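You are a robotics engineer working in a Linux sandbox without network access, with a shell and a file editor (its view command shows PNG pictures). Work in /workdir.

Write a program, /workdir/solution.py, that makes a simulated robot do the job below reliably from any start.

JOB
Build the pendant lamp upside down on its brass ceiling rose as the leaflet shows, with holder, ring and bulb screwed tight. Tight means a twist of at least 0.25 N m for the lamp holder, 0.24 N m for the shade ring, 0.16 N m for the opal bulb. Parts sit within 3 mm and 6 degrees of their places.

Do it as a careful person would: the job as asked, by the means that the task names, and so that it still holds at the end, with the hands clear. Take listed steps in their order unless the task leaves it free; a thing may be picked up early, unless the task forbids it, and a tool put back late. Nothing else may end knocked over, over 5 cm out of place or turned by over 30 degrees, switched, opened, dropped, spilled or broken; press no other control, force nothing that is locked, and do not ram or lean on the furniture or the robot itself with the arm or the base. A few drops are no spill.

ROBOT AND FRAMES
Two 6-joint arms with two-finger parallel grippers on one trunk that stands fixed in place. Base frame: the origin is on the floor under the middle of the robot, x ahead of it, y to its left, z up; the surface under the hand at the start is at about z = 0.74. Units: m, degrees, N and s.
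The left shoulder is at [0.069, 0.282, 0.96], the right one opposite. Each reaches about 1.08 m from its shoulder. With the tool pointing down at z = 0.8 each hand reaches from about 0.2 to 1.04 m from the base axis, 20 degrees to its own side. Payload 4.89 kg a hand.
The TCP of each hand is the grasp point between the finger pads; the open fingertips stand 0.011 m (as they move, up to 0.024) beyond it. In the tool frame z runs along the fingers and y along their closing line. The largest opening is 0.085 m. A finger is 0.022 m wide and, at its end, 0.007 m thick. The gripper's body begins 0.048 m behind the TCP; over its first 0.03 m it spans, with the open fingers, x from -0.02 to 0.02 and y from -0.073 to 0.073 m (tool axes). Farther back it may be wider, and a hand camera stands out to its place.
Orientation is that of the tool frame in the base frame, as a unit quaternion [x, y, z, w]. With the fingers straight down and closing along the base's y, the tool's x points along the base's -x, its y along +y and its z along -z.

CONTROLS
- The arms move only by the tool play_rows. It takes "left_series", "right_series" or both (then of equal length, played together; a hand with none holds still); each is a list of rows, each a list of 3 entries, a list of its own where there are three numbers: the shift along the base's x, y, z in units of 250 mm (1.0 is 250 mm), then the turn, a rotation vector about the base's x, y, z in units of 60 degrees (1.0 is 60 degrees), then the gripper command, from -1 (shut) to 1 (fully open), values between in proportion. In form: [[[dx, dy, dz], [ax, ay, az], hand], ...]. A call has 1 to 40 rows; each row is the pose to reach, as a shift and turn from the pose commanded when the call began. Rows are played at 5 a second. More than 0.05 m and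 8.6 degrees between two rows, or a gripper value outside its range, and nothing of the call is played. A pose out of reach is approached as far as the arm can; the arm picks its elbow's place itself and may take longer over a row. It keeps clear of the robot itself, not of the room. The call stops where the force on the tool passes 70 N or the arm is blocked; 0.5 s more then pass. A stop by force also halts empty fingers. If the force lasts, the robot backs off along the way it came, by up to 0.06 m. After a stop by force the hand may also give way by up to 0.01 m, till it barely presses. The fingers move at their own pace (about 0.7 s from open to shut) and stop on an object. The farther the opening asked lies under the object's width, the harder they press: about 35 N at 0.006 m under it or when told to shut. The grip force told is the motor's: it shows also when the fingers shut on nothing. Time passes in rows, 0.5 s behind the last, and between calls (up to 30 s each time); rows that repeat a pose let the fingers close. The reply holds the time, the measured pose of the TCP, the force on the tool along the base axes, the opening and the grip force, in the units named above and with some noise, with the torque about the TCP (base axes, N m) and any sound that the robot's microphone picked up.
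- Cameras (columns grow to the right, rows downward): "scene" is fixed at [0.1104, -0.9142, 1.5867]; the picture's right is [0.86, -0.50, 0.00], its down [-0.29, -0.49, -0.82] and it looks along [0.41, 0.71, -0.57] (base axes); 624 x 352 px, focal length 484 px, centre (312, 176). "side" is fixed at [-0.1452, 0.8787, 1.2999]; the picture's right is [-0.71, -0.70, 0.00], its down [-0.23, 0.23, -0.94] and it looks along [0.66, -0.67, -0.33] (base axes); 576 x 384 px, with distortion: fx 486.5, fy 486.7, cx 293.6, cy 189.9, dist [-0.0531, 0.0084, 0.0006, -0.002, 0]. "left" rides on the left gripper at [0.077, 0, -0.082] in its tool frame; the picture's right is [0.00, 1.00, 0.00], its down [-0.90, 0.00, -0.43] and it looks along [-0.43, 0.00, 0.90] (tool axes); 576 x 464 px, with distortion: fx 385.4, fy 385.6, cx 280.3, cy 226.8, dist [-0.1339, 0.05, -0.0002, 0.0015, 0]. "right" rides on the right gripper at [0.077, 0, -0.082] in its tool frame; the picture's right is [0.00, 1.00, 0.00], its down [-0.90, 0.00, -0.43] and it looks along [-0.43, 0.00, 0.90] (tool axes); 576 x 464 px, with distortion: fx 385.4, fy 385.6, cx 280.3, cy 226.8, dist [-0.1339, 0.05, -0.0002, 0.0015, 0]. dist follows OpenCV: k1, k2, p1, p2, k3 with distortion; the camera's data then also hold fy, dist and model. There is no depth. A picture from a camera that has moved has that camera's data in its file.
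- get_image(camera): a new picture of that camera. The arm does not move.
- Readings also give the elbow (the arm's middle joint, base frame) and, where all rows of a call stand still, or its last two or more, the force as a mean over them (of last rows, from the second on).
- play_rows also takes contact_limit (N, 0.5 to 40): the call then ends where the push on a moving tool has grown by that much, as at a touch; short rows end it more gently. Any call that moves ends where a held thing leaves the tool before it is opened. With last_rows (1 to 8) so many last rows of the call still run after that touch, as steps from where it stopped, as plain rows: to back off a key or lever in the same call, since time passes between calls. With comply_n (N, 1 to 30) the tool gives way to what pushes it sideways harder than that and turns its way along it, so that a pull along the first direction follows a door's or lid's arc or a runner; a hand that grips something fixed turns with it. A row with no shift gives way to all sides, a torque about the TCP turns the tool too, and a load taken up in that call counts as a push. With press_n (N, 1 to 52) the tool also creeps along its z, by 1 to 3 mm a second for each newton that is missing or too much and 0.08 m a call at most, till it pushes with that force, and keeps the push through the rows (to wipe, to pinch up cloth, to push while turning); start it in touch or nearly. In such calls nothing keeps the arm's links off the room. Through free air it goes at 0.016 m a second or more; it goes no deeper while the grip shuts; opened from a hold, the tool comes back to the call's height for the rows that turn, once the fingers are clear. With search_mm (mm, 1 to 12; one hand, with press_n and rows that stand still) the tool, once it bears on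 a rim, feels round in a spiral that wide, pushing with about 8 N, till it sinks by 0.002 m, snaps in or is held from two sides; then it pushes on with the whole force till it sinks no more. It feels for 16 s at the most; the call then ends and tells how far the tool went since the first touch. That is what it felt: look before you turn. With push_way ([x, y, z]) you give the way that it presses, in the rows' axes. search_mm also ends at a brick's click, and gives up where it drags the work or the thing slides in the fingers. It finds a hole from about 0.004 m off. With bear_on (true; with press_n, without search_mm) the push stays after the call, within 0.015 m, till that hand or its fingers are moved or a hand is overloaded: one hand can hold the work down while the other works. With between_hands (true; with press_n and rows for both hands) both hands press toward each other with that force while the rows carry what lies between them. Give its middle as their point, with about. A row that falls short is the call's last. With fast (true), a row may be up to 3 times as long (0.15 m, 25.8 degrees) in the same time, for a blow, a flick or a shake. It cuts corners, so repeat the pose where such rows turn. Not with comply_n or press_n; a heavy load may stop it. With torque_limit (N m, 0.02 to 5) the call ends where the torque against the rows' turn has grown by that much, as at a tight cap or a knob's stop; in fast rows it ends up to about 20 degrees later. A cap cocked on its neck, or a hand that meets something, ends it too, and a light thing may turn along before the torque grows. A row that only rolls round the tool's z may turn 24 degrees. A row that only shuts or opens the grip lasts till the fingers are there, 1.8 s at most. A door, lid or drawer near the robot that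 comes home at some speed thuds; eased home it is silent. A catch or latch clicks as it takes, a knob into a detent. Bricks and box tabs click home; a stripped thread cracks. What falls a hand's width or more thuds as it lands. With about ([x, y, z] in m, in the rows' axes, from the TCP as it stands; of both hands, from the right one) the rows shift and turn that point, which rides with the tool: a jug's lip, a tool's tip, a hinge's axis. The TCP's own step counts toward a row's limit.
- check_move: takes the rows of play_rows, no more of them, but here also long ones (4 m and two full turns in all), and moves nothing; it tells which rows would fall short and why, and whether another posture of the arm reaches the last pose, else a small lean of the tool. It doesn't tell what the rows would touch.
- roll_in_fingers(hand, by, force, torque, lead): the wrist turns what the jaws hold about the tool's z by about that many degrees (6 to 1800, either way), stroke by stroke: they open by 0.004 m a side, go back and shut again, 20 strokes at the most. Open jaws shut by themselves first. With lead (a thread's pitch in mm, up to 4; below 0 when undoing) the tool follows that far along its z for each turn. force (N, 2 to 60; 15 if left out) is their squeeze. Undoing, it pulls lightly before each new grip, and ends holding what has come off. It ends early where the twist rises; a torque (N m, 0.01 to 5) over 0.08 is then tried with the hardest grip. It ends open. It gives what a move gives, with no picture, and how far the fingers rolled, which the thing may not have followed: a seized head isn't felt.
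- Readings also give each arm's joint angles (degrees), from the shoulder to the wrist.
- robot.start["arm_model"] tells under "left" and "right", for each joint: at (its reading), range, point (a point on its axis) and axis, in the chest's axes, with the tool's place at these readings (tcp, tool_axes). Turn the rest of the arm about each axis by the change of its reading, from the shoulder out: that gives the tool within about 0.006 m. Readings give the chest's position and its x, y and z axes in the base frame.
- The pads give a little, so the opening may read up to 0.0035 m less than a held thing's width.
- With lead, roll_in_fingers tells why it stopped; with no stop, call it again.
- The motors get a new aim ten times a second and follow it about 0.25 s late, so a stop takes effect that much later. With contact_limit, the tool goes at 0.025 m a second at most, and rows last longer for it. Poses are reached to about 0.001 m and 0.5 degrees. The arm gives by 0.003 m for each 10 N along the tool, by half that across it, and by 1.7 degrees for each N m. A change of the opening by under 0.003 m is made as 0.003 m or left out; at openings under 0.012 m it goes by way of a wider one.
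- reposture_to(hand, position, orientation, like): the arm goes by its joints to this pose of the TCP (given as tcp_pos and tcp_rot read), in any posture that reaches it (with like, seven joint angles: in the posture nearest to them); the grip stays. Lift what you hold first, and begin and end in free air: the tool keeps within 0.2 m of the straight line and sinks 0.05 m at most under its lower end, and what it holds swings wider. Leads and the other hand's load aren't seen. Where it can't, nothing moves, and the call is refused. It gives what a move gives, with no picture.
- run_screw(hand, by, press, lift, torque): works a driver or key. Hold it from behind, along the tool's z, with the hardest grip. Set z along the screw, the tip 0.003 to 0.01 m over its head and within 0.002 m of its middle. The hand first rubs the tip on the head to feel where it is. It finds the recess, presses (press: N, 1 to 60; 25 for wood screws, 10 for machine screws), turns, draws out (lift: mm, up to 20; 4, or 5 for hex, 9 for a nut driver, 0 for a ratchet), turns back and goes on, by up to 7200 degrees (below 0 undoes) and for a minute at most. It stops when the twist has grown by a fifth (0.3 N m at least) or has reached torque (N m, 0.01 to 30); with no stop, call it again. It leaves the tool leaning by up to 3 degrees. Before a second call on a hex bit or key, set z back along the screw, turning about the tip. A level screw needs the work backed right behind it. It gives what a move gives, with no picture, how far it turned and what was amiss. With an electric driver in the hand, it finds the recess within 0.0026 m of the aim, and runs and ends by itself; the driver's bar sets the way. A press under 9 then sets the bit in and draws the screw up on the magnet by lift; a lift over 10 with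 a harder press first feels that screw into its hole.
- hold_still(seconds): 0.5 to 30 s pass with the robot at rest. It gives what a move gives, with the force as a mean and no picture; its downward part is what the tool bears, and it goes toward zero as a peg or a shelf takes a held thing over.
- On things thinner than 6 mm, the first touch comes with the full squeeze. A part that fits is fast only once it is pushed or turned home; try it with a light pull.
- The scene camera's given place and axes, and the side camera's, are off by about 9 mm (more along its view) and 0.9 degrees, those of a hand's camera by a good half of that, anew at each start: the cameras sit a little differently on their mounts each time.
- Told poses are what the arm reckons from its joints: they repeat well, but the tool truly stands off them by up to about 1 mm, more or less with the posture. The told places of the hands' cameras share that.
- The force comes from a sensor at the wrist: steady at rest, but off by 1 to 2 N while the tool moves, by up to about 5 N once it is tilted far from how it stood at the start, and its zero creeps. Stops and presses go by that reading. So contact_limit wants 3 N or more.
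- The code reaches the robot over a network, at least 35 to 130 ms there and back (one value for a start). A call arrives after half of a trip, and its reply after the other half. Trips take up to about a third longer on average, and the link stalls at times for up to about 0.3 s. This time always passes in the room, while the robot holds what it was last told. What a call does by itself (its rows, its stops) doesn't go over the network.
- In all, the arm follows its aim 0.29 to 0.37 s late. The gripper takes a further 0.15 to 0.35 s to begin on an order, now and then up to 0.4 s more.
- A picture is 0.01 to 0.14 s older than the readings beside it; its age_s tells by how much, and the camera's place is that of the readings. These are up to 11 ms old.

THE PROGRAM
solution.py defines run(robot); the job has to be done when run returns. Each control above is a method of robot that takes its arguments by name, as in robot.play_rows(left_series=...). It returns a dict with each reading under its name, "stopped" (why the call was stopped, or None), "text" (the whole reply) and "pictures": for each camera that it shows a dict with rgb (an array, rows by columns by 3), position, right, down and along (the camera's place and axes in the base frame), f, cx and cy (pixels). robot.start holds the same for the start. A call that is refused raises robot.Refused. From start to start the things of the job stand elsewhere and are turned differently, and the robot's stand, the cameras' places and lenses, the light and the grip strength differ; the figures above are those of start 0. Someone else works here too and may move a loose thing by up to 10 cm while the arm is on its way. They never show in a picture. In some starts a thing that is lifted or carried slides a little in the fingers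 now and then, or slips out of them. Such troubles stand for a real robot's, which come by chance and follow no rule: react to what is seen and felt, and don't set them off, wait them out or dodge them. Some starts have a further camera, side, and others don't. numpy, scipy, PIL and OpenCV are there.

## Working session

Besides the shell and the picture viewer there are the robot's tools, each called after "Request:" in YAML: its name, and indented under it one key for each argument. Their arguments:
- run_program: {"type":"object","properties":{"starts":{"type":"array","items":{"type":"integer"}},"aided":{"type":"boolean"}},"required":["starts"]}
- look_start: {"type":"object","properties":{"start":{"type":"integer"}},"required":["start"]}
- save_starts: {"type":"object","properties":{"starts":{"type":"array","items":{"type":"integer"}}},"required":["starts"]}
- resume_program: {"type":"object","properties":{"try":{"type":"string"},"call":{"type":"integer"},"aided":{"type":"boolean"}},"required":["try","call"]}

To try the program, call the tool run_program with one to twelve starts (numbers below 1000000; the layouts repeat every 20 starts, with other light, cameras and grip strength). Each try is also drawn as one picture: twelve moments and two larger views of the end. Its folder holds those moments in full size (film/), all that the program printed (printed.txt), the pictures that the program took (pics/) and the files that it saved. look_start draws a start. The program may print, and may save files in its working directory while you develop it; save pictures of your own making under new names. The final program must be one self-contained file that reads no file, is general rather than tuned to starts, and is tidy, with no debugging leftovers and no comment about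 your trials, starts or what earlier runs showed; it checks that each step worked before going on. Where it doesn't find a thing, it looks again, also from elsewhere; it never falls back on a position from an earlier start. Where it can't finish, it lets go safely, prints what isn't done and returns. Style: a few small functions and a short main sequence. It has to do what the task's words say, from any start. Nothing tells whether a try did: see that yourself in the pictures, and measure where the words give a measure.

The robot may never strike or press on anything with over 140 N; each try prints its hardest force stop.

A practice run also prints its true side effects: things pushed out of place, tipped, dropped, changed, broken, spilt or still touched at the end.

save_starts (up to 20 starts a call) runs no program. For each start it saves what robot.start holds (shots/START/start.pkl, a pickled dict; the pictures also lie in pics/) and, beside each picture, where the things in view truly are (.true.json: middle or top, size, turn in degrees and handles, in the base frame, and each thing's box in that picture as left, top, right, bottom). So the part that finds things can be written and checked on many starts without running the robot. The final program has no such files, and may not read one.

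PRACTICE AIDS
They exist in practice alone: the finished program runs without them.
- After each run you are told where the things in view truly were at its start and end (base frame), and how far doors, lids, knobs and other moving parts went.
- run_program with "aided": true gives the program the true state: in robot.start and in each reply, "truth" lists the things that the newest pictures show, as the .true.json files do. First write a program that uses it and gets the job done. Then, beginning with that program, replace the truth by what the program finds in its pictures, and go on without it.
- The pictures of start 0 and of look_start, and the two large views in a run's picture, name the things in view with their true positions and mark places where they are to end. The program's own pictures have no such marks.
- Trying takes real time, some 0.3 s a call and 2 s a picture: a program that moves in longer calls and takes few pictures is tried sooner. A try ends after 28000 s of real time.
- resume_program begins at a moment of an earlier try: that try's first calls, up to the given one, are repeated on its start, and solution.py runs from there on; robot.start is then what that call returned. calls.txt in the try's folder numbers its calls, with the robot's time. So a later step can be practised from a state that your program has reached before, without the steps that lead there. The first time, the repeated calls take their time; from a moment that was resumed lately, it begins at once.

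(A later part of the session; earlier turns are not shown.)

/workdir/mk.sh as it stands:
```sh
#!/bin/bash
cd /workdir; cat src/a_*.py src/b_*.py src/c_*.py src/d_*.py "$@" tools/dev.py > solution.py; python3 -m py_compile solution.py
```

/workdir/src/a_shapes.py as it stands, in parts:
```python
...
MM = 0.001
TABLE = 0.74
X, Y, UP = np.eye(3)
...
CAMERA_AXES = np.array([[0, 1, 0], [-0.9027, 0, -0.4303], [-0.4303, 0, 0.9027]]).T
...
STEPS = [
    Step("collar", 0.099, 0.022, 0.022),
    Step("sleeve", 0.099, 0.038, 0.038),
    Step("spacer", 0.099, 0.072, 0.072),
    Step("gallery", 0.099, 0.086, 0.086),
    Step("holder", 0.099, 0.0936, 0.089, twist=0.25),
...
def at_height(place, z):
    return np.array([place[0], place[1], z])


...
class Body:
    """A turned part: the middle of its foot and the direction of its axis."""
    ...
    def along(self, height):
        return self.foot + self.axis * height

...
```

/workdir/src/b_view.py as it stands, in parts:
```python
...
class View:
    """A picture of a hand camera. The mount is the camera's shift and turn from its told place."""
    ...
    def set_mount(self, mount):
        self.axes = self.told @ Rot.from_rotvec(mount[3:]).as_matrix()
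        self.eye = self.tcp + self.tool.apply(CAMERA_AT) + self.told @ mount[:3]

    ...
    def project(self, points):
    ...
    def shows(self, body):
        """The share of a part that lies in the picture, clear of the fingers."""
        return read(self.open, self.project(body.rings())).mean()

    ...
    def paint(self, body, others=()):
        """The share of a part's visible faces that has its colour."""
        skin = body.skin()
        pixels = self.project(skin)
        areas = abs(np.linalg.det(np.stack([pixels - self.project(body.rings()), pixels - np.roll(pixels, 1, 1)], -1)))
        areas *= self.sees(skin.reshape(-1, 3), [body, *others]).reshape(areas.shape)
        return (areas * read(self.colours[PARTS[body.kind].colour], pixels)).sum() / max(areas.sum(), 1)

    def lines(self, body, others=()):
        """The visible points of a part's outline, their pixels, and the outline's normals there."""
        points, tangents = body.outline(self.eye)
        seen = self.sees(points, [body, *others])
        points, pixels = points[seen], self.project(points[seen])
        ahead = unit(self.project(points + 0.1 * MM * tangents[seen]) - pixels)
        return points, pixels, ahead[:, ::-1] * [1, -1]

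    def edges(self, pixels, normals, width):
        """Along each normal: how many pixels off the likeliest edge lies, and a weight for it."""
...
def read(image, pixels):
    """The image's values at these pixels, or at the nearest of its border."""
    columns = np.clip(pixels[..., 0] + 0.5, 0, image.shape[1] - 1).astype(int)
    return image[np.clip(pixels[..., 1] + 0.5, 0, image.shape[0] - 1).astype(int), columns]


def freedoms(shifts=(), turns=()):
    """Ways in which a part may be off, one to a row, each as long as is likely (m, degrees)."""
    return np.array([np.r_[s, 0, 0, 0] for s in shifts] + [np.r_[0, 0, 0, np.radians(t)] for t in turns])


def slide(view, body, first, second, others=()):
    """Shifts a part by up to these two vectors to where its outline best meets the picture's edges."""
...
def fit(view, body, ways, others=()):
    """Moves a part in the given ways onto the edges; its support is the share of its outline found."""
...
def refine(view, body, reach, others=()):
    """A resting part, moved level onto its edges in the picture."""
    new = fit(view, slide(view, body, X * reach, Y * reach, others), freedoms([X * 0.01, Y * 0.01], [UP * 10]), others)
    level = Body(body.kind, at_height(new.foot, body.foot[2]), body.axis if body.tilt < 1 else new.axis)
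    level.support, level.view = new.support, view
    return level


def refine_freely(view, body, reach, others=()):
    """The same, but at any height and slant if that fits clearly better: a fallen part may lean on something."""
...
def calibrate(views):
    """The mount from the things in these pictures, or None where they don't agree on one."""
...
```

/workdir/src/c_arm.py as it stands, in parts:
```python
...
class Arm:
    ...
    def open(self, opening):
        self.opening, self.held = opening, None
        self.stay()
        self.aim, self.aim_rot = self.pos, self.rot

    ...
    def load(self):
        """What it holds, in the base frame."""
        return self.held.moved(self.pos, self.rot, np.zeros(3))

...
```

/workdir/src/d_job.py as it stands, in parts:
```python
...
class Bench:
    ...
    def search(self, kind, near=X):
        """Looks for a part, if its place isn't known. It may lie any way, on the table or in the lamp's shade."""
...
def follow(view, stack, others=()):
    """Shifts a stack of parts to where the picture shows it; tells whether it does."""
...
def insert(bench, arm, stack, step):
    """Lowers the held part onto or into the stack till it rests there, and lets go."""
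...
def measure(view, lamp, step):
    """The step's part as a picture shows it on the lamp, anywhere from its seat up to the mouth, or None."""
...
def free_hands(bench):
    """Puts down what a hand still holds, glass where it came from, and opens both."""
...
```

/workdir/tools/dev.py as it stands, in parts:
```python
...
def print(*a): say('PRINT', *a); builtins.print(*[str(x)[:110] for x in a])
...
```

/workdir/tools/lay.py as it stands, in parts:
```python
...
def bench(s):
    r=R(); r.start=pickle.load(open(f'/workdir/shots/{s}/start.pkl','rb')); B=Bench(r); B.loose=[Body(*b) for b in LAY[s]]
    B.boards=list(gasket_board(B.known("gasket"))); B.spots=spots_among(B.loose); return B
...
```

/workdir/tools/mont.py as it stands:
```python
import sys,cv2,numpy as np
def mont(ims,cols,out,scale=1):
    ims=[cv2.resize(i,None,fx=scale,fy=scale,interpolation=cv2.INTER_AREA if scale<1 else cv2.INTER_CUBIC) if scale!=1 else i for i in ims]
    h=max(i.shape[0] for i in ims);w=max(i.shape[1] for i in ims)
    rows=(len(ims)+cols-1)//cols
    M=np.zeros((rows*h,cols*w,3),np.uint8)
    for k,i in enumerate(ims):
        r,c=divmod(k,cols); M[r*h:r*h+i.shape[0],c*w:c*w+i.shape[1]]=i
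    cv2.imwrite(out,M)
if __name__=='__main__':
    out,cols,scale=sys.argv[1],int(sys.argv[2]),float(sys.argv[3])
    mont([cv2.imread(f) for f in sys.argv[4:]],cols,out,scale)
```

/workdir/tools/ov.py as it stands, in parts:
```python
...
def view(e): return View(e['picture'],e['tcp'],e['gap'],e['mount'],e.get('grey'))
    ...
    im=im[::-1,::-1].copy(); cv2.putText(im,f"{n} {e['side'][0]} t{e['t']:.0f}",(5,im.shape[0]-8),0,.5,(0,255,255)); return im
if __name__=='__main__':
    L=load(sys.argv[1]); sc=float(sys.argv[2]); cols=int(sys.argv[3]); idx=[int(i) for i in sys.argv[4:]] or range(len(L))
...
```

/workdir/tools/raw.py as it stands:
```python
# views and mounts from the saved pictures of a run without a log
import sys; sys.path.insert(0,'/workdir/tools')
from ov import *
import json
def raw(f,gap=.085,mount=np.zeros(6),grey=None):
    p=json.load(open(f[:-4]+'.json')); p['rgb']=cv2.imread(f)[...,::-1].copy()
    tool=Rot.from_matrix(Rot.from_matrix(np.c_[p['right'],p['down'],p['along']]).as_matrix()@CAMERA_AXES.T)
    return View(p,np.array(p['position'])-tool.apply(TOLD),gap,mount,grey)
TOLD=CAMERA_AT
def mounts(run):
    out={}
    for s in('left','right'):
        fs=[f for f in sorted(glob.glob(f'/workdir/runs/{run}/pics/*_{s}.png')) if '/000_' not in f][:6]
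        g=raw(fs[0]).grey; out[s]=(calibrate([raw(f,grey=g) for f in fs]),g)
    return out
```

View /workdir/tmp/a.png

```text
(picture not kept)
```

```bash
cd /workdir; cat > tools/t_r.py <<'E'
import sys; sys.path.insert(0,'/workdir/tools')
from raw import *
Body.__repr__ = lambda b: f"<{b.kind} {((b.foot-UP*TABLE)*1000).round(1)} t{b.tilt:.0f} s{b.support:.2f}>"
def V(run,n,gap):
    f=glob.glob(f'/workdir/runs/{run}/pics/{n:03d}_*.png')[0]; m=pickle.load(open(f'/workdir/tmp/{run}.pkl','rb'))['left' if 'left' in f else 'right']
    return raw(f,gap,*m)
def free(v,b,o=()):
    for _ in range(4): b=fit(v,b,freedoms(np.eye(3)*5*MM),o)
    return b
g=Body('gasket',[.805,.118,.755])
for n in (398,423,446,470,494):
    v=V('055_start134',n,.019); l=refine(v,g,8*MM); print(n,l,refine_freely(v,g,8*MM),free(v,l))
for run,xy,ns in (('055_start134',[.797,-.009],(356,371,393)),('055_start140',[.705,-.065],(243,260,277,292,309,321,344,346,348))):
  for n in ns:
    v=V(run,n,.06); lamp=[Body('rose',xy+[TABLE])]; lamp+=[Body(s.kind,lamp[0].along(s.seat)) for s in STEPS[:4]]
    h=Body('holder',lamp[0].along(.0936)); ok=follow(v,lamp,[h]); h=Body('holder',lamp[0].along(.089))
    b=fit(v,slide(v,h,UP*3*MM,v.tool.apply(Y)*MM,lamp),freedoms([X*MM,Y*MM,UP*3*MM]),lamp)
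    print(n,ok,lamp[0],measure(v,lamp,STEPS[4]),b,round(v.paint(b,lamp),2))
E
python3 tools/t_r.py
```

```text
398 <gasket [804.1 118.1  15. ] t0 s0.55> <gasket [802.9 118.2  18.1] t0 s0.85> <gasket [802.8 118.2  18. ] t0 s0.85>
423 <gasket [802.1 117.1  15. ] t0 s0.51> <gasket [802.6 115.7  18. ] t1 s0.79> <gasket [802.7 115.7  18. ] t0 s0.77>
446 <gasket [802.5 115.5  15. ] t0 s0.55> <gasket [801.4 115.6  17.7] t1 s0.90> <gasket [801.2 115.7  18. ] t0 s0.89>
470 <gasket [801.2 115.4  15. ] t0 s0.56> <gasket [800.5 114.5  17.9] t0 s0.84> <gasket [800.5 114.4  18. ] t0 s0.84>
494 <gasket [804.9 112.1  15. ] t0 s0.37> <gasket [803.9 113.3  15.6] t21 s0.88> <gasket [804.9 111.9  15.8] t0 s0.38>
356 True <rose [801.4  -5.5   0. ] t0 s0.00> <holder [800.9  -5.4  91.3] t0 s0.76> <holder [800.9  -5.4  91.3] t0 s0.76> 0.69
371 True <rose [801.1  -5.2   0. ] t0 s0.00> <holder [800.9  -5.2  90.9] t0 s0.71> <holder [800.9  -5.2  90.9] t0 s0.71> 0.81
393 True <rose [801.4  -5.    0. ] t0 s0.00> <holder [801.7  -5.3  90.4] t0 s0.73> <holder [801.7  -5.3  90.4] t0 s0.73> 0.82
243 True <rose [705.5 -62.1   0. ] t0 s0.00> <holder [705.2 -62.2  91.3] t0 s0.74> <holder [705.2 -62.2  91.3] t0 s0.73> 0.55
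260 True <rose [705.3 -61.9   0. ] t0 s0.00> <holder [705.  -62.1  90.5] t0 s0.75> <holder [705.  -62.1  90.5] t0 s0.75> 0.54
277 True <rose [705.5 -61.9   0. ] t0 s0.00> <holder [705.2 -62.1  89.6] t0 s0.74> <holder [705.2 -62.1  89.6] t0 s0.73> 0.57
292 True <rose [705.6 -61.8   0. ] t0 s0.00> <holder [705.3 -61.9  88.9] t0 s0.74> <holder [705.3 -61.9  88.9] t0 s0.74> 0.58
309 True <rose [705.5 -61.8   0. ] t0 s0.00> <holder [705.2 -62.   87.6] t0 s0.73> <holder [705.2 -62.   87.6] t0 s0.73> 0.5
321 True <rose [705.4 -61.8   0. ] t0 s0.00> <holder [705.4 -61.5  87.2] t0 s0.77> <holder [705.4 -61.5  87.2] t0 s0.77> 0.91
344 True <rose [705.7 -61.6   0. ] t0 s0.00> <holder [706.1 -61.3  87.2] t0 s0.75> <holder [706.1 -61.3  87.2] t0 s0.75> 0.81
346 True <rose [705.3 -61.4   0. ] t0 s0.00> <holder [705.9 -61.5  87.2] t0 s0.75> <holder [705.9 -61.5  87.2] t0 s0.75> 0.85
348 True <rose [705.5 -61.4   0. ] t0 s0.00> <holder [705.7 -61.6  87.4] t0 s0.81> <holder [705.7 -61.6  87.4] t0 s0.81> 0.86
```

```bash
cd /workdir; cat > tools/t_c.py <<'E'
import sys; sys.path.insert(0,'/workdir/tools')
import ov
from raw import *
T={'055_start134':dict(rose=(.8,-.007),collar=(.598,.125),sleeve=(.605,-.174),spacer=(.65,.23),gallery=(.581,.23),shade=(.826,-.268),holder=(.691,.082),ring=(.684,-.152),block=(.615,-.31)),
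 '055_start140':dict(rose=(.707,-.062),collar=(.547,.011),sleeve=(.785,.295),spacer=(.641,.339),gallery=(.633,.101),shade=(.734,-.273),holder=(.59,.266),ring=(.532,.115),block=(.565,-.31))}
_s=ov.solve_mount; last=[]
def spy(views,groups):
    r=_s(views,groups); last[:]=[groups,r]; return r
ov.solve_mount=spy
for run,s in(('055_start134','left'),('055_start140','right')):
    fs=[f for f in sorted(glob.glob(f'/workdir/runs/{run}/pics/*_{s}.png')) if '/000_' not in f][:6]
    g=raw(fs[0]).grey; V=[raw(f,grey=g) for f in fs]; m=calibrate(V); groups,(m,things,miss)=last
    print(run,[f[-14:-4] for f in fs],(m*1000).round(1),round(miss,2),V[0].picture['f'],V[0].picture.get('dist'))
    for gr,t in zip(groups,things):
        print(' ',t.kind,((t.foot[:2]-T[run][t.kind])*1000).round(1),' '.join(f"{V.index(b.view)}:{((b.foot-t.foot)[:2]*1000).round(1)}" for b in gr))
E
python3 tools/t_c.py; cat runs/055_start134/pics/398_left.json; python3 - <<'E'
import sys; sys.path.insert(0,'/workdir/tools')
from ov import *
for r in ('045_start120','045_start121','045_start128'):
    L=load(r)
    for e in (L[0],L[7]):
        v=view(e); print(r,e['side'],(v.tool.inv().apply(np.array(e['picture']['position'])-e['tcp'])*1000).round(1), e['picture']['f'])
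E
```

```text
055_start134 ['s/005_left', 's/007_left', 's/009_left', 's/012_left', 's/014_left', 's/017_left'] [ 2.7 -0.5 -7.4  8.1 -0.5 -0.9] 0.22 385.4 [-0.1339, 0.05, -0.0002, 0.0015, 0]
  spacer [-1.6 -0.3] 0:[-0.3 -0.4] 1:[0.2 0.4] 2:[-0.  0.]
  ring [-1.7 -2.3] 2:[-0.1 -0. ]
  sleeve [-1.6 -3.1] 2:[-0.1  0. ]
  collar [-1.3 -1. ] 0:[-0.2 -0.3] 1:[-0.   0.3] 2:[0.1 0. ]
  rose [-0.3 -0.3] 2:[-0.  -0.9] 3:[-0.   0.1] 4:[-0.1 -0.2] 5:[ 0. -0.]
  gallery [-1.9 -0.4] 0:[-0.3 -0.5] 1:[0.2 0.1] 2:[-0.   0.3]
  holder [-1.4 -1.1] 0:[-0.2 -0.2] 2:[0.1 0.1]
055_start140 ['/024_right', '/026_right', '/029_right', '/031_right', '/034_right', '/036_right'] [ 1.2 -6.2  0.8 -7.4 -4.7  6.3] 0.2 385.4 [-0.1339, 0.05, -0.0002, 0.0015, 0]
  collar [-0.8 -1.6] 0:[-0.3 -0.1] 2:[-0.1  0. ] 5:[ 0.2 -0. ]
  block [-0.5 -1.6] 0:[0.2 0.3] 1:[-0.  -0.3] 2:[-0.1 -0. ]
  shade [-0.7 -2.2] 0:[0.4 0.6] 1:[-0.1  0. ] 3:[ 0.1 -0.9]
  rose [-0.3 -0.7] 0:[-0.2 -0. ] 2:[-0.2  0.1] 3:[ 0.1 -0.1] 4:[0.3 0. ] 5:[-0.1  0.1]
  ring [-0.4 -1.2] 2:[-0.1 -0. ]
  gallery [-0.6 -1.2] 0:[0.  0.1] 2:[-0.2 -0.1]
{"position": [0.7259, 0.1359, 0.8951], "right": [0.4997, 0.8662, -0.0001], "down": [0.7817, -0.4509, 0.4307], "along": [0.373, -0.2153, -0.9025], "f": 385.4, "cx": 280.3, "cy": 226.8, "fy": 385.6, "dist": [-0.1339, 0.05, -0.0002, 0.0015, 0], "model": "radial", "age_s": 0.128}045_start120 left [ 77.2   1.1 -80.2] 385.4
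045_start120 right [ 76.1  -0.9 -80.7] 385.4
045_start121 left [ 76.2   0.  -81.7] 385.4
045_start121 right [ 77.2   0.3 -80.6] 385.4
045_start128 left [ 75.4  -0.4 -81.6] 385.4
045_start128 right [ 77.4   0.3 -80.7] 385.4
```

```bash
cd /workdir; ls runs/*/log.pkl | cut -d/ -f2 | tr '\n' ' ' | sed 's/_start/:/g'; python3 - <<'E'
import glob,re,numpy as np
seat=dict(collar=[22],sleeve=[38],spacer=[72],gallery=[86],holder=[89],gasket=[114,122],shade=[118],ring=[126],bulb=[127])
print()
for f in sorted(glob.glob('/workdir/runs/04[45]_*/trace.txt')):
    L=open(f).read().split('\n'); side=None; out={'l':[],'r':[]}; last=None
    for l in L:
        m=re.search(r'play \d+ \S* ([lr]) \[',l)
        if m: side=m[1]
        m=re.search(r'measure <(\w+) \[\s*(\S+)\s+(\S+)\s+([^\s\]]+)',l)
        if m: last=(side,m[1],float(m[4]))
        if ('>> fit_part' in l or '>> retire' in l) and last:
            s,k,z=last; out[s].append(f"{k[:3]}{min((z-x for x in seat[k]),key=abs):+.1f}"); last=None
    print(f.split('/')[-2][-3:],'L',*out['l'],'| R',*out['r'])
E
```

```text
003:0 004:0 005:0 006:0 007:0 008:0 009:0 010:0 011:0 012:0 013:20 013:21 013:22 013:23 013:24 013:25 013:26 013:27 013:28 013:29 014:30 014:31 014:32 014:33 014:34 014:35 014:36 014:37 014:38 014:39 015:0 016:20 016:21 016:22 017:20 017:21 017:22 017:23 018:24 018:25 018:26 018:27 018:28 018:29 019:25 019:26 019:28 020:30 020:31 020:32 020:33 020:34 020:35 020:36 020:37 020:38 020:39 021:30 021:32 021:38 021:40 021:41 021:42 021:43 021:44 021:46 021:47 021:49 022:38 022:44 022:46 022:47 022:49 023:38 023:44 023:46 023:47 023:49 024:44 025:38 025:46 025:47 025:49 026:50 026:52 027:51 027:53 027:54 027:55 027:56 027:57 027:58 027:59 027:65 027:68 028:54 029:54 030:54 031:54 032:54 033:60 033:61 033:62 033:63 033:64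 033:66 034:60 034:63 034:64 034:66 035:62 035:63 035:64 035:66 036:49 036:63 037:49 037:63 039:102 040:102 041:102 042:102 043:102 044:110 044:111 044:112 044:113 044:114 044:115 044:116 044:117 044:118 044:119 045:120 045:121 045:122 045:123 045:124 045:125 045:126 045:127 045:128 045:129 045:130 045:131 046:121 047:121 048:121 049:121 050:121 051:121 052:121 053:102 054:128 
110 L col+0.5 sle-0.4 spa-0.7 gal-0.6 hol-0.8 gas+0.2 sha-0.6 gas-0.2 rin-0.4 bul-1.1 | R
111 L col-0.7 sle-1.3 spa-1.6 gal-1.6 hol-1.4 gas-0.4 gas-0.7 | R sha-0.6 rin-0.1 bul-1.2
112 L | R col-0.8 sle-0.4 spa-1.3 gal-0.7 hol-1.2 gas+0.8 sha-0.7 gas+0.4 rin-0.2 bul-0.6
113 L col-0.3 sle-0.5 spa-0.8 gal-0.8 hol-1.1 gas+0.3 gas+0.0 | R sha+0.2 rin+0.3 bul+0.1
114 L col-2.0 spa-1.1 gal-0.4 hol-1.0 gas+0.9 gas+0.4 | R sle-0.9 sha-1.1 rin-0.7 bul-1.2
115 L col-1.2 sle-0.9 spa-1.1 gal-1.3 hol-1.8 gas+0.1 gas-0.4 | R sha-1.0 rin-0.7 bul-1.0
116 L col+0.8 sle-1.0 spa-1.6 gal-1.3 hol-1.5 gas+0.6 sha+1.5 gas+0.4 rin-0.4 bul-0.9 | R
117 L | R col+0.0 sle-0.3 spa-0.6 gal-0.5 hol-0.9 gas+0.4 sha-0.6 gas+0.0 rin-0.2 bul-0.4
118 L gas+0.2 gas-0.2 | R col-1.0 sle-0.5 spa-0.7 gal-0.7 hol-0.9 sha-0.6 rin-0.2 bul-0.9
119 L | R col+0.3 sle+0.9 spa+0.4 gal+1.1 hol+0.6 gas+1.2 sha+0.9 gas+1.4 rin+1.3 bul+0.7
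120 L | R col-1.8 sle-0.7 spa-1.0 gal-0.8 hol-1.2 gas+0.2 sha-0.9 gas-0.2 rin-0.2
121 L col-0.9 sle-1.3 spa-1.7 gal-1.5 hol-1.3 gas+0.1 sha-1.6 gas-0.4 rin-0.9 bul-1.5 | R
122 L | R col-2.1 sle-0.5 spa-1.2 gal-0.8 hol-1.2 gas+0.5 sha-0.9 gas+0.2 rin-0.2 bul-0.5
123 L col-2.3 sle-0.7 spa-1.0 gal-1.0 hol-1.0 gas+0.5 sha-0.9 gas+0.1 rin-0.1 bul-0.6 | R
124 L col-0.7 sle-0.1 spa-1.0 gal-0.1 hol-0.3 gas+1.3 sha-0.2 gas+1.3 rin+0.6 bul+0.8 | R
125 L | R col-0.1 sle-0.7 spa-1.5 gal-1.1 hol-0.9 gas+0.4 sha-1.0 gas-0.2 rin-0.7 bul-1.0
126 L col-1.2 sle-0.5 spa-0.9 gal-0.9 hol-0.9 gas+1.1 sha-0.7 gas+0.9 rin+0.2 bul+0.5 | R
127 L col-0.4 spa-1.5 gal-0.7 hol-1.0 gas+0.3 gas+0.1 | R sle-0.6 sha-0.9 rin+0.0 bul-0.6
128 L col+0.2 sle-0.5 spa-1.4 gal-1.0 gas+0.2 gas-0.1 | R hol-1.4 sha-1.0 rin-0.5 bul-0.7
129 L col-1.1 sle-0.1 spa-1.1 gal-0.2 hol-0.4 gas+0.6 sha-0.2 gas+0.3 rin-0.2 bul-0.5 | R
130 L col-0.3 sle-0.5 spa-0.5 gal-0.5 hol-0.9 gas+0.4 sha-0.6 gas-0.1 rin-0.1 bul-1.2 | R
131 L col-0.7 sle-0.8 spa-1.2 gal-0.9 hol-0.9 gas+0.5 gas+0.1 | R sha-0.5 rin-0.2 bul-0.1
```

```bash
cd /workdir; cat > tools/cal_data.py <<'E'
import sys; sys.path.insert(0,'/workdir/tools')
import ov,os
from raw import *
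from multiprocessing import Pool
runs={}
for f in sorted(glob.glob('/workdir/runs/0[2-4]*/log.pkl')):
    r=f.split('/')[-2]
    t=open(f[:-7]+'trace.txt').read() if os.path.exists(f[:-7]+'trace.txt') else ''
    if t.count('mount [')==2 and 'fit_part shade' in t: runs[r.split('start')[1]]=r
def one(r):
    L=load(r); out=[]
    for s in('left','right'):
        E=[e for e in L if e['side']==s]; cal=[e for e in E if not e['mount'].any()][-6:]
        test=[e for e in E if e['mount'].any() and e['bodies']]
        if len(test)<12: continue
        out.append(dict(run=r,side=s,cal=cal,mount=test[0]['mount'],test=test))
        for e in cal+test: e['picture']['rgb']=cv2.imencode('.png',e['picture']['rgb'])[1]
    for o in out: pickle.dump(o,open(f"/workdir/tmp/cal/{r.split('start')[1]}{o['side'][0]}.pkl",'wb'))
    return len(out)
os.makedirs('/workdir/tmp/cal',exist_ok=True)
print(len(runs),sum(Pool(2).map(one,list(runs.values()))), list(runs.values())[:30])
E
python3 tools/cal_data.py; df -h /workdir | tail -1
cat > tools/x_short.py <<'E'

del STEPS[6:]
_persist = persist
def persist(bench, task, *d):
    bench.tried, bench.refuted = [], []
    for attempt in range(2):
        try:
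            if attempt: free_hands(bench)
            task(bench, *d); return True
        except bench.troubles as t: print(t)
E
./mk.sh tools/x_short.py
```

```text
58 104 ['021_start30', '020_start31', '021_start32', '020_start33', '020_start34', '020_start35', '020_start36', '020_start37', '025_start38', '020_start39', '021_start40', '021_start41', '021_start42', '021_start43', '021_start44', '025_start46', '025_start47', '037_start49', '026_start50', '026_start52', '027_start51', '027_start53', '027_start54', '027_start55', '027_start56', '027_start57', '027_start58', '027_start59', '027_start65', '027_start68']
/dev/vda        252G   12G   70G  15% /
```

Request:
run_program:
  starts: [134,140]
  aided: true

```text
start 134: the program ran to its end; ended at 659 s after 365 calls; force stops 0; side effects: none; picture: runs/056_start134/film.png
truly, at the start (base frame, m): brass ceiling rose middle [0.8, -0.007, 0.789], turned 2.0 degrees; brass collar middle [0.598, 0.125, 0.748], turned 112.0 degrees; walnut sleeve middle [0.605, -0.174, 0.757], turned -152.0 degrees; knurled spacer middle [0.65, 0.23, 0.747], turned -61.0 degrees; brass gallery middle [0.581, 0.23, 0.75], turned 108.0 degrees; shade gasket middle [0.835, 0.205, 0.757], turned -110.0 degrees; shade gasket middle [0.805, 0.118, 0.757], turned -110.0 degrees; green glass shade middle [0.826, -0.268, 0.764], turned 92.0 degrees; lamp holder middle [0.691, 0.082, 0.768], turned -117.0 degrees; shade ring middle [0.684, -0.152, 0.747], turned 108.0 degrees; opal bulb middle [0.684, -0.034, 0.761], turned 72.0 degrees; bulb holder middle [0.615, -0.31, 0.752], turned -90.0 degrees
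truly, at the end (base frame, m): brass ceiling rose middle [0.795, -0.033, 0.789], turned -27.0 degrees; brass collar middle [0.795, -0.032, 0.77], turned 78.0 degrees; walnut sleeve middle [0.795, -0.033, 0.795], turned -167.0 degrees; knurled spacer middle [0.795, -0.033, 0.819], turned -158.0 degrees; brass gallery middle [0.795, -0.033, 0.836], turned 58.0 degrees; shade gasket middle [0.834, 0.202, 0.757], turned -110.0 degrees; shade gasket middle [0.794, -0.034, 0.856], turned -118.0 degrees; green glass shade middle [0.826, -0.268, 0.764], turned 92.0 degrees; lamp holder middle [0.795, -0.033, 0.857], turned -157.0 degrees; shade ring middle [0.684, -0.152, 0.747], turned 108.0 degrees; opal bulb middle [0.615, -0.309, 0.781], turned 127.0 degrees; bulb holder middle [0.615, -0.309, 0.752], turned -90.0 degrees
The lamp is built.

start 140: the program ran to its end; ended at 798 s after 413 calls; force stops 0; side effects: none; picture: runs/056_start140/film.png
truly, at the start (base frame, m): brass ceiling rose middle [0.707, -0.062, 0.789], turned -17.0 degrees; brass collar middle [0.547, 0.011, 0.748], turned 63.0 degrees; walnut sleeve middle [0.785, 0.295, 0.757], turned -116.0 degrees; knurled spacer middle [0.641, 0.339, 0.747], turned -71.0 degrees; brass gallery middle [0.633, 0.101, 0.75], turned -91.0 degrees; shade gasket middle [0.793, 0.187, 0.757], turned -110.0 degrees; shade gasket middle [0.761, 0.101, 0.757], turned -110.0 degrees; green glass shade middle [0.734, -0.273, 0.764], turned -11.0 degrees; lamp holder middle [0.59, 0.266, 0.768], turned 88.0 degrees; shade ring middle [0.532, 0.115, 0.747], turned -116.0 degrees; opal bulb middle [0.535, -0.22, 0.761], turned -105.0 degrees; bulb holder middle [0.565, -0.31, 0.752],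 turned -90.0 degrees; gasket holder middle [0.777, 0.144, 0.747], turned -110.0 degrees
truly, at the end (base frame, m): brass ceiling rose middle [0.601, -0.045, 0.789], turned -40.0 degrees; brass collar middle [0.6, -0.045, 0.77], turned 31.0 degrees; walnut sleeve middle [0.601, -0.045, 0.795], turned -133.0 degrees; knurled spacer middle [0.6, -0.045, 0.819], turned -108.0 degrees; brass gallery middle [0.6, -0.045, 0.836], turned -86.0 degrees; shade gasket middle [0.793, 0.187, 0.757], turned -110.0 degrees; shade gasket middle [0.601, -0.045, 0.856], turned -47.0 degrees; green glass shade middle [0.734, -0.273, 0.764], turned -11.0 degrees; lamp holder middle [0.601, -0.045, 0.857], turned 41.0 degrees; shade ring middle [0.532, 0.115, 0.747], turned -116.0 degrees; opal bulb middle [0.565, -0.31, 0.781], turned 177.0 degrees; bulb holder middle [0.565, -0.31, 0.752], turned -90.0 degrees
the left arm stopped in row 5 (left hand): the held thing left the tool; the commanded pose is now the measure
the left arm stopped in row 5 (left hand): the held thing left the tool; the commanded pose is now the measure
The lamp is built.
```

```bash
cd /workdir; grep -h 'mount \[\|measure <\|recognise <gasket' runs/056_start134/trace.txt | cut -c1-70 | sed -n '1,5p;12,20p'; grep -h 'mount \[\|measure <\|recognise <gasket' runs/056_start140/trace.txt | cut -c1-70 | sed -n '1,5p;12,20p'; python3 - <<'E'
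import sys; sys.path.insert(0,'/workdir/tools')
from ov import *
for r in ('056_start134','056_start140'):
    L=load(r)
    for s in('left','right'):
      print(r,s,*[(view(e).tool.inv().apply(np.array(e['picture']['position'])-e['tcp'])*1000).round(1) for e in [e for e in L if e['side']==s][:7]])
E
```

```text
53   mount [ 3.2 -1.4 -4.6  4.9 -2.2 -0.2]
81   mount [ 2.3 -1.9  0.9  4.2  2.  -3.9]
250   measure <collar [796.7 -34.9  21. ] s0.52> 1.0
296   measure <sleeve [795.3 -34.7  38.9] s0.90> 0.94
340   measure <spacer [796.4 -34.7  70.4] s0.89> 0.51
582   measure <holder [794.8 -32.7  87.7] s0.74> 0.85
610   measure <holder [795.4 -33.   88.1] s0.71> 0.82
621   recognise <gasket [804.6 118.6  15. ] s0.87> 0.94
650   measure <gasket [793.9 -33.2 114.8] s0.82> 0.99
21   mount [-0.5  5.4  0.2  3.6 11.8 -4.2]
53   mount [  1.   -6.9   1.3 -10.   -3.3   5. ]
229   measure <collar [657.2   1.4  19.8] s0.64> 1.0
271   measure <sleeve [656.3   0.9  37.5] s0.86> 0.88
307   measure <spacer [656.2   0.8  70.1] s0.70> 0.55
524   measure <holder [655.9   0.9  87.4] s0.80> 0.83
549   measure <holder [657.    0.5  87.6] s0.86> 0.83
558   recognise <gasket [760.  100.9  15. ] s0.90> 0.93
711   recognise <gasket [668.1  19.6  -1.2] ax [-0.    0.01  1.  ] s0.
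732   recognise <gasket [668.3  19.8  -1.2] ax [-0.    0.01  1.  ] s0.
760   measure <gasket [600.3 -45.2 136.1] ax [-0.2  -0.22  0.96] s0.86
790   measure <gasket [600.4 -45.3 114. ] s0.80> 1.0
056_start134 left [ 78.2  -0.4 -81.2] [ 77.8  -0.3 -81. ] [ 77.5  -0.6 -81.1] [ 76.5  -1.1 -81.4] [ 77.7  -0.6 -81.2] [ 77.7   0.9 -81.5] [ 77.9  -0.4 -81.2]
056_start134 right [ 76.1   0.9 -80.9] [ 76.    0.6 -81.2] [ 76.    0.7 -80.7] [ 77.3   0.6 -80.6] [ 76.    0.6 -80.3] [ 76.3  -0.7 -80.7] [ 76.2   0.3 -80.8]
056_start140 left [ 76.5   1.7 -81.7] [ 76.6   1.5 -81.1] [ 76.3   1.  -81.5] [ 77.9   0.7 -81. ] [ 76.4   1.3 -81.3] [ 75.5  -0.2 -81.3] [ 77.1   1.6 -80.7]
056_start140 right [ 77.2  -0.9 -81. ] [ 76.9  -1.  -80.6] [ 77.   -1.  -80.8] [ 76.3  -0.6 -80.3] [ 77.4  -0.9 -80.5] [ 77.8   0.3 -80.7] [ 77.    0.4 -80. ]
```

```bash
cd /workdir; for n in 005 007 009 012 014 017; do grep -o '"age_s": [0-9.]*' runs/055_start134/pics/${n}_left.json; done | tr '\n' ' '; echo; for n in 024 026 029 031 034 036; do grep -o '"age_s": [0-9.]*' runs/055_start140/pics/${n}_right.json; done | tr '\n' ' '; echo; head -10 runs/055_start134/calls.txt | tr '\n' ' '
cat > tools/cal_prep.py <<'E'
import sys; sys.path.insert(0,'/workdir/tools')
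import ov,os
from raw import *
from multiprocessing import Pool
_s=ov.solve_mount; last=[]
def spy(views,groups):
    r=_s(views,groups); last[:]=[groups,r]; return r
ov.solve_mount=spy
def dec(e):
    return View(dict(e['picture'],rgb=cv2.imdecode(e['picture']['rgb'],1)),e['tcp'],e['gap'],e['mount'],e.get('grey'))
def one(f):
    o=pickle.load(open(f,'rb')); V=[dec(e) for e in o['cal']]
    m=calibrate(V); groups,(m,things,miss)=last
    S=[]
    for i,t in enumerate(things):
        for k,v in enumerate(V):
            if v.shows(t)>.6:
                b=refine(v,t,2*MM)
                if b.support>.6:
                    p,px,n=v.lines(b); off,w=v.edges(px,n,1.5); S.append(dict(i=i,k=k,kind=t.kind,foot=b.foot,points=p,px=px,n=n,off=off,w=w))
    return dict(f=f,mount=m,miss=miss,things=[(t.kind,t.foot) for t in things],S=S,views=[dict(tcp=v.tcp,told=v.told,pic={k:x for k,x in v.picture.items() if k!='rgb'}) for v in V])
if __name__=='__main__':
    R=Pool(2).map(one,sorted(glob.glob('/workdir/tmp/cal/*.pkl'))); pickle.dump(R,open('/workdir/tmp/calprep.pkl','wb'))
E
time OMP_NUM_THREADS=1 python3 tools/cal_prep.py
python3 - <<'E'
import pickle,numpy as np
R=pickle.load(open('/workdir/tmp/calprep.pkl','rb')); rows=[]
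for r in R:
    sg=1 if r['f'][-5]=='l' else -1
    def d(a,b):
        x=[s['foot']-t['foot'] for s in r['S'] for t in r['S'] if s['i']==t['i'] and s['k']==a and t['k']==b]
        return np.median(x,0)[1]*sg*1000 if x else np.nan
    ages=[v['pic']['age_s'] for v in r['views']]
    rows.append([d(1,0),d(2,0),*ages[:3]])
A=np.array(rows)
for c,a in((0,3),(1,4)):
    ok=~np.isnan(A[:,c])
    for lo,hi in((0,.04),(.04,.07),(.07,.1),(.1,.12),(.12,.2)):
        s=ok&(A[:,a]>=lo)&(A[:,a]<hi); print(c,lo,s.sum(),A[s,c].mean().round(2),A[s,c].std().round(2))
E
```

```text
"age_s": 0.129 "age_s": 0.125 "age_s": 0.135 "age_s": 0.132 "age_s": 0.122 "age_s": 0.135 
"age_s": 0.043 "age_s": 0.043 "age_s": 0.028 "age_s": 0.044 "age_s": 0.032 "age_s": 0.018 
1 2.0 s play_rows 2 4.3 s play_rows 3 6.7 s play_rows 4 6.8 s get_image 5 8.6 s play_rows 6 8.7 s get_image 7 11.5 s play_rows 8 11.6 s get_image 9 15.2 s play_rows 10 15.2 s get_image 0 0 54 0.12 0.34
0 0.04 25 0.22 0.28
0 0.07 7 0.62 0.65
0 0.1 10 0.16 0.71
0 0.12 2 -0.25 0.43
1 0 54 0.02 0.23
1 0.04 29 0.03 0.25
1 0.07 9 0.09 0.29
1 0.1 10 -0.22 0.5
1 0.12 2 -0.56 0.21
real	3m36.849s
user	6m52.385s
sys	0m2.717s
```

```bash
cd /workdir; cat > tools/cal_test.py <<'E'
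from cal_prep import *
def one(f):
    o=pickle.load(open(f,'rb')); out=[]
    for e in o['test']:
        B=[(Body(*b[:3]),b[3]) for b in e['bodies']]; last=B[-1][0]; z=last.foot[2]-TABLE
        bar=len(B)==1 and last.kind=='gasket' and abs(z-.015)<1e-5
        seat='inspect' in e and last.kind==STEPS[e['inspect']].kind and B[-1][1]>.6 and last.kind in('sleeve','gallery','gasket') and abs(z-STEPS[e['inspect']].seat)<.003 and e['inspect']<6
        held=B[0][0].kind in('sleeve','collar','gallery','ring') and len(B)>1 and B[0][1]>.6
        if not(bar or seat or held): continue
        v=dec(e); cam=lambda p:(p-v.eye)@v.axes; d=dict(tcp=v.tcp,told=v.told)
        if bar:
            for _ in range(3): last=fit(v,last,freedoms(np.eye(3)*5*MM))
            out.append(dict(d,t='bar',p=cam(last.foot)))
        elif seat:
            st=[b for b,_ in B]; rose=refine(v,st[0],2*MM,st[1:])
            if rose.support>.55: out.append(dict(d,t=last.kind,p=cam(last.middle),z=TABLE+STEPS[e['inspect']].seat+last.height/2,q=cam(rose.along(.01))))
        else: out.append(dict(d,t='held',p=cam(B[0][0].middle)))
    return out
if __name__=='__main__':
    fs=sorted(glob.glob('/workdir/tmp/cal/*.pkl')); pickle.dump(dict(zip(fs,Pool(2).map(one,fs))),open('/workdir/tmp/caltest.pkl','wb'))
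E
cd tools; OMP_NUM_THREADS=1 python3 cal_test.py; cat > cal_eval.py <<'E'
from cal_prep import *
R=pickle.load(open('/workdir/tmp/calprep.pkl','rb')); T=pickle.load(open('/workdir/tmp/caltest.pkl','rb'))
def light(d):
    v=View.__new__(View); v.tcp,v.told,v.picture=d['tcp'],d['told'],d.get('pic'); v.tool=Rot.from_matrix(v.told@CAMERA_AXES.T); return v
def metrics(r,m):
    o={k:[] for k in('bar','lx','ly','hy')}
    for t in T[r['f']]:
        v=light(t); v.set_mount(m); W=lambda p:v.eye+v.axes@p
        def at(p,z): ray=v.axes@p; return v.eye+ray*(z-v.eye[2])/ray[2]
        if t['t']=='bar': o['bar'].append(W(t['p'])[2]-TABLE-.015)
        elif t['t']=='held': o['hy'].append(v.tool.inv().apply(W(t['p'])-v.tcp)[1])
        else:
            d=v.tool.inv().apply(at(t['p'],t['z'])-at(t['q'],TABLE+.01)); o['lx'].append(d[0]); o['ly'].append(d[1])
    return [np.mean(x)*1000 if x else np.nan for x in o.values()]
def solve(r,shape=0.,low=1.,prior=30,kinds=None):
    V=[light(d) for d in r['views']]; S=r['S']
    for v in V: v.set_mount(r['mount'])
    C=[V[s['k']].project(s['foot']+UP*.015) for s in S]
    def res(g):
        for v in V: v.set_mount(g[:6])
        P=g[6:].reshape(-1,2); out=[g[:6]*prior]
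        for s,c in zip(S,C):
            v=V[s['k']]; k=low if s['k']>2 else 1
            if shape and s['k']>2 and (kinds is None or s['kind'] in kinds):
                e=((v.project(s['points']+at_height(P[s['i']]-s['foot'][:2],0))-s['px'])*s['n']).sum(1)-s['off']
                out.append(e*s['w']*shape*(abs(s['off'])<1))
            else: out.append(k*(v.project(at_height(P[s['i']],TABLE+.015))-c))
        return np.concatenate(out)
    g=np.concatenate([r['mount']]+[t[1][:2] for t in r['things']])
    return least_squares(res,g,loss='soft_l1',f_scale=.3,x_scale=MM,xtol=1e-4,ftol=1e-4).x[:6]
def job(a): return metrics(a[0],solve(a[0],**a[1]) if a[1] else a[0]['mount'])
def report(**k):
    M=np.array(Pool(2).map(job,[(r,k) for r in R])); D=M-np.nanmedian(M,0)
    print(k,'med',np.nanmedian(M,0).round(2),'sd',np.nanstd(D,0).round(2),'max',np.nanmax(abs(D),0).round(2),[R[i]['f'][-8:-4] for i in np.nanargmax(abs(D),0)],flush=True)
if __name__=='__main__':
    report()
    for s in (.1,.25,.6): report(shape=s)
    for s in (.25,.6): report(shape=s,kinds=['rose'])
E
time OMP_NUM_THREADS=1 python3 cal_eval.py
```

```text
{} med [-0.01  0.52  0.02  0.08] sd [0.42 0.41 0.45 0.21] max [1.06 1.18 1.67 0.65] ['111l', '127l', '/47l', '/68l']
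{'shape': 0.1} med [0.28 0.45 0.04 0.06] sd [0.3  0.39 0.45 0.21] max [0.8  1.21 1.72 1.03] ['/52l', '127l', '/47l', '115l']
{'shape': 0.25} med [0.45 0.37 0.05 0.06] sd [0.29 0.4  0.44 0.25] max [0.75 1.28 1.69 1.87] ['/52l', '127l', '/47l', '115l']
{'shape': 0.6} med [0.53 0.37 0.05 0.05] sd [0.33 0.4  0.44 0.25] max [1.38 1.17 1.67 1.85] ['131l', '127l', '/47l', '115l']
{'shape': 0.25, 'kinds': ['rose']} med [0.34 0.41 0.02 0.06] sd [0.34 0.39 0.45 0.18] max [1.06 1.12 1.65 0.56] ['/58l', '127l', '/47l', '/68l']
{'shape': 0.6, 'kinds': ['rose']} med [0.31 0.36 0.04 0.05] sd [0.33 0.41 0.44 0.17] max [1.03 0.99 1.65 0.5 ] ['/58l', '127l', '/47l', '/68l']
real	0m15.427s
user	0m28.169s
sys	0m0.576s
```

```bash
cd /workdir/tools; cat > t_r.py <<'E'
from cal_eval import *
import cal_prep
Body.__repr__ = lambda b: f"<{b.kind} {((b.foot-UP*TABLE)*1000).round(1)} s{b.support:.2f}>"
for n,s in((134,'left'),(140,'right')):
    run=f'055_start{n}'; E=[e for e in load(f'056_start{n}') if e['side']==s]
    fs=[f for f in sorted(glob.glob(f'/workdir/runs/{run}/pics/*_{s}.png')) if '/000_' not in f]
    g=raw(fs[0]).grey
    def mk(f,gap=.085,m=np.zeros(6)):
        p=raw(f).picture; e=min(E,key=lambda e:np.linalg.norm(np.subtract(e['picture']['position'],p['position']))+np.linalg.norm(np.subtract(e['picture']['right'],p['right'])))
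        return dict(picture=dict(p,rgb=cv2.imencode('.png',p['rgb'])[1]),tcp=np.array(p['position'])-e['picture']['position']+e['tcp'],gap=gap,mount=m,grey=g)
    pickle.dump(dict(cal=[mk(f) for f in fs[:6]]),open('/workdir/tmp/x.pkl','wb')); r=cal_prep.one('/workdir/tmp/x.pkl')
    for k in (0,.1,.25):
        m=solve(r,shape=k); print(n,k,(m*1000).round(1))
        F=lambda i:[f for f in fs if f'/{i}_' in f][0]
        if n==134:
            v=dec(mk(F(398),.019,m)); b=refine(v,Body('gasket',[.805,.118,.755]),8*MM)
            for _ in range(4): b=fit(v,b,freedoms(np.eye(3)*5*MM))
            print('   ',b)
        else:
          for i in (321,344,346,348):
            v=dec(mk(F(i),.06,m)); lamp=[Body('rose',[.705,-.063,TABLE])]; lamp+=[Body(s.kind,lamp[0].along(s.seat)) for s in STEPS[:4]]
            follow(v,lamp,[Body('holder',lamp[0].along(.0936))]); h=Body('holder',lamp[0].along(.089))
            print('   ',i,fit(v,slide(v,h,UP*3*MM,v.tool.apply(Y)*MM,lamp),freedoms([X*MM,Y*MM,UP*3*MM]),lamp))
E
python3 t_r.py
```

```text
134 0 [ 2.6 -0.7 -7.6  6.1 -0.4  0.1]
    <gasket [803.2 118.7  17.9] s0.84>
134 0.1 [ 2.8 -0.9 -7.   5.8 -1.1 -0. ]
    <gasket [803.3 118.6  17.3] s0.86>
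134 0.25 [ 2.7 -0.7 -6.7  7.  -0.9 -0.1]
    <gasket [803.5 118.5  17. ] s0.86>
140 0 [ 0.9 -6.1  0.7 -7.  -4.6  6.4]
    321 <holder [704.2 -60.2  87.7] s0.78>
    344 <holder [706.1 -59.7  87.7] s0.76>
    346 <holder [704.8 -63.8  85.5] s0.12>
    348 <holder [707.6 -60.4  88. ] s0.80>
140 0.1 [ 0.9 -6.2  0.4 -7.4 -4.9  6. ]
    321 <holder [704.2 -60.4  88.1] s0.78>
    344 <holder [705.9 -59.8  88.1] s0.76>
    346 <holder [704.8 -63.9  85.1] s0.12>
    348 <holder [707.6 -60.3  88.4] s0.80>
140 0.25 [ 0.9 -6.3  0.2 -7.9 -4.7  5.8]
    321 <holder [704.2 -60.5  88.2] s0.78>
    344 <holder [705.9 -59.8  88.2] s0.76>
    346 <holder [704.8 -63.9  85.1] s0.12>
    348 <holder [707.6 -60.2  88.5] s0.81>
```

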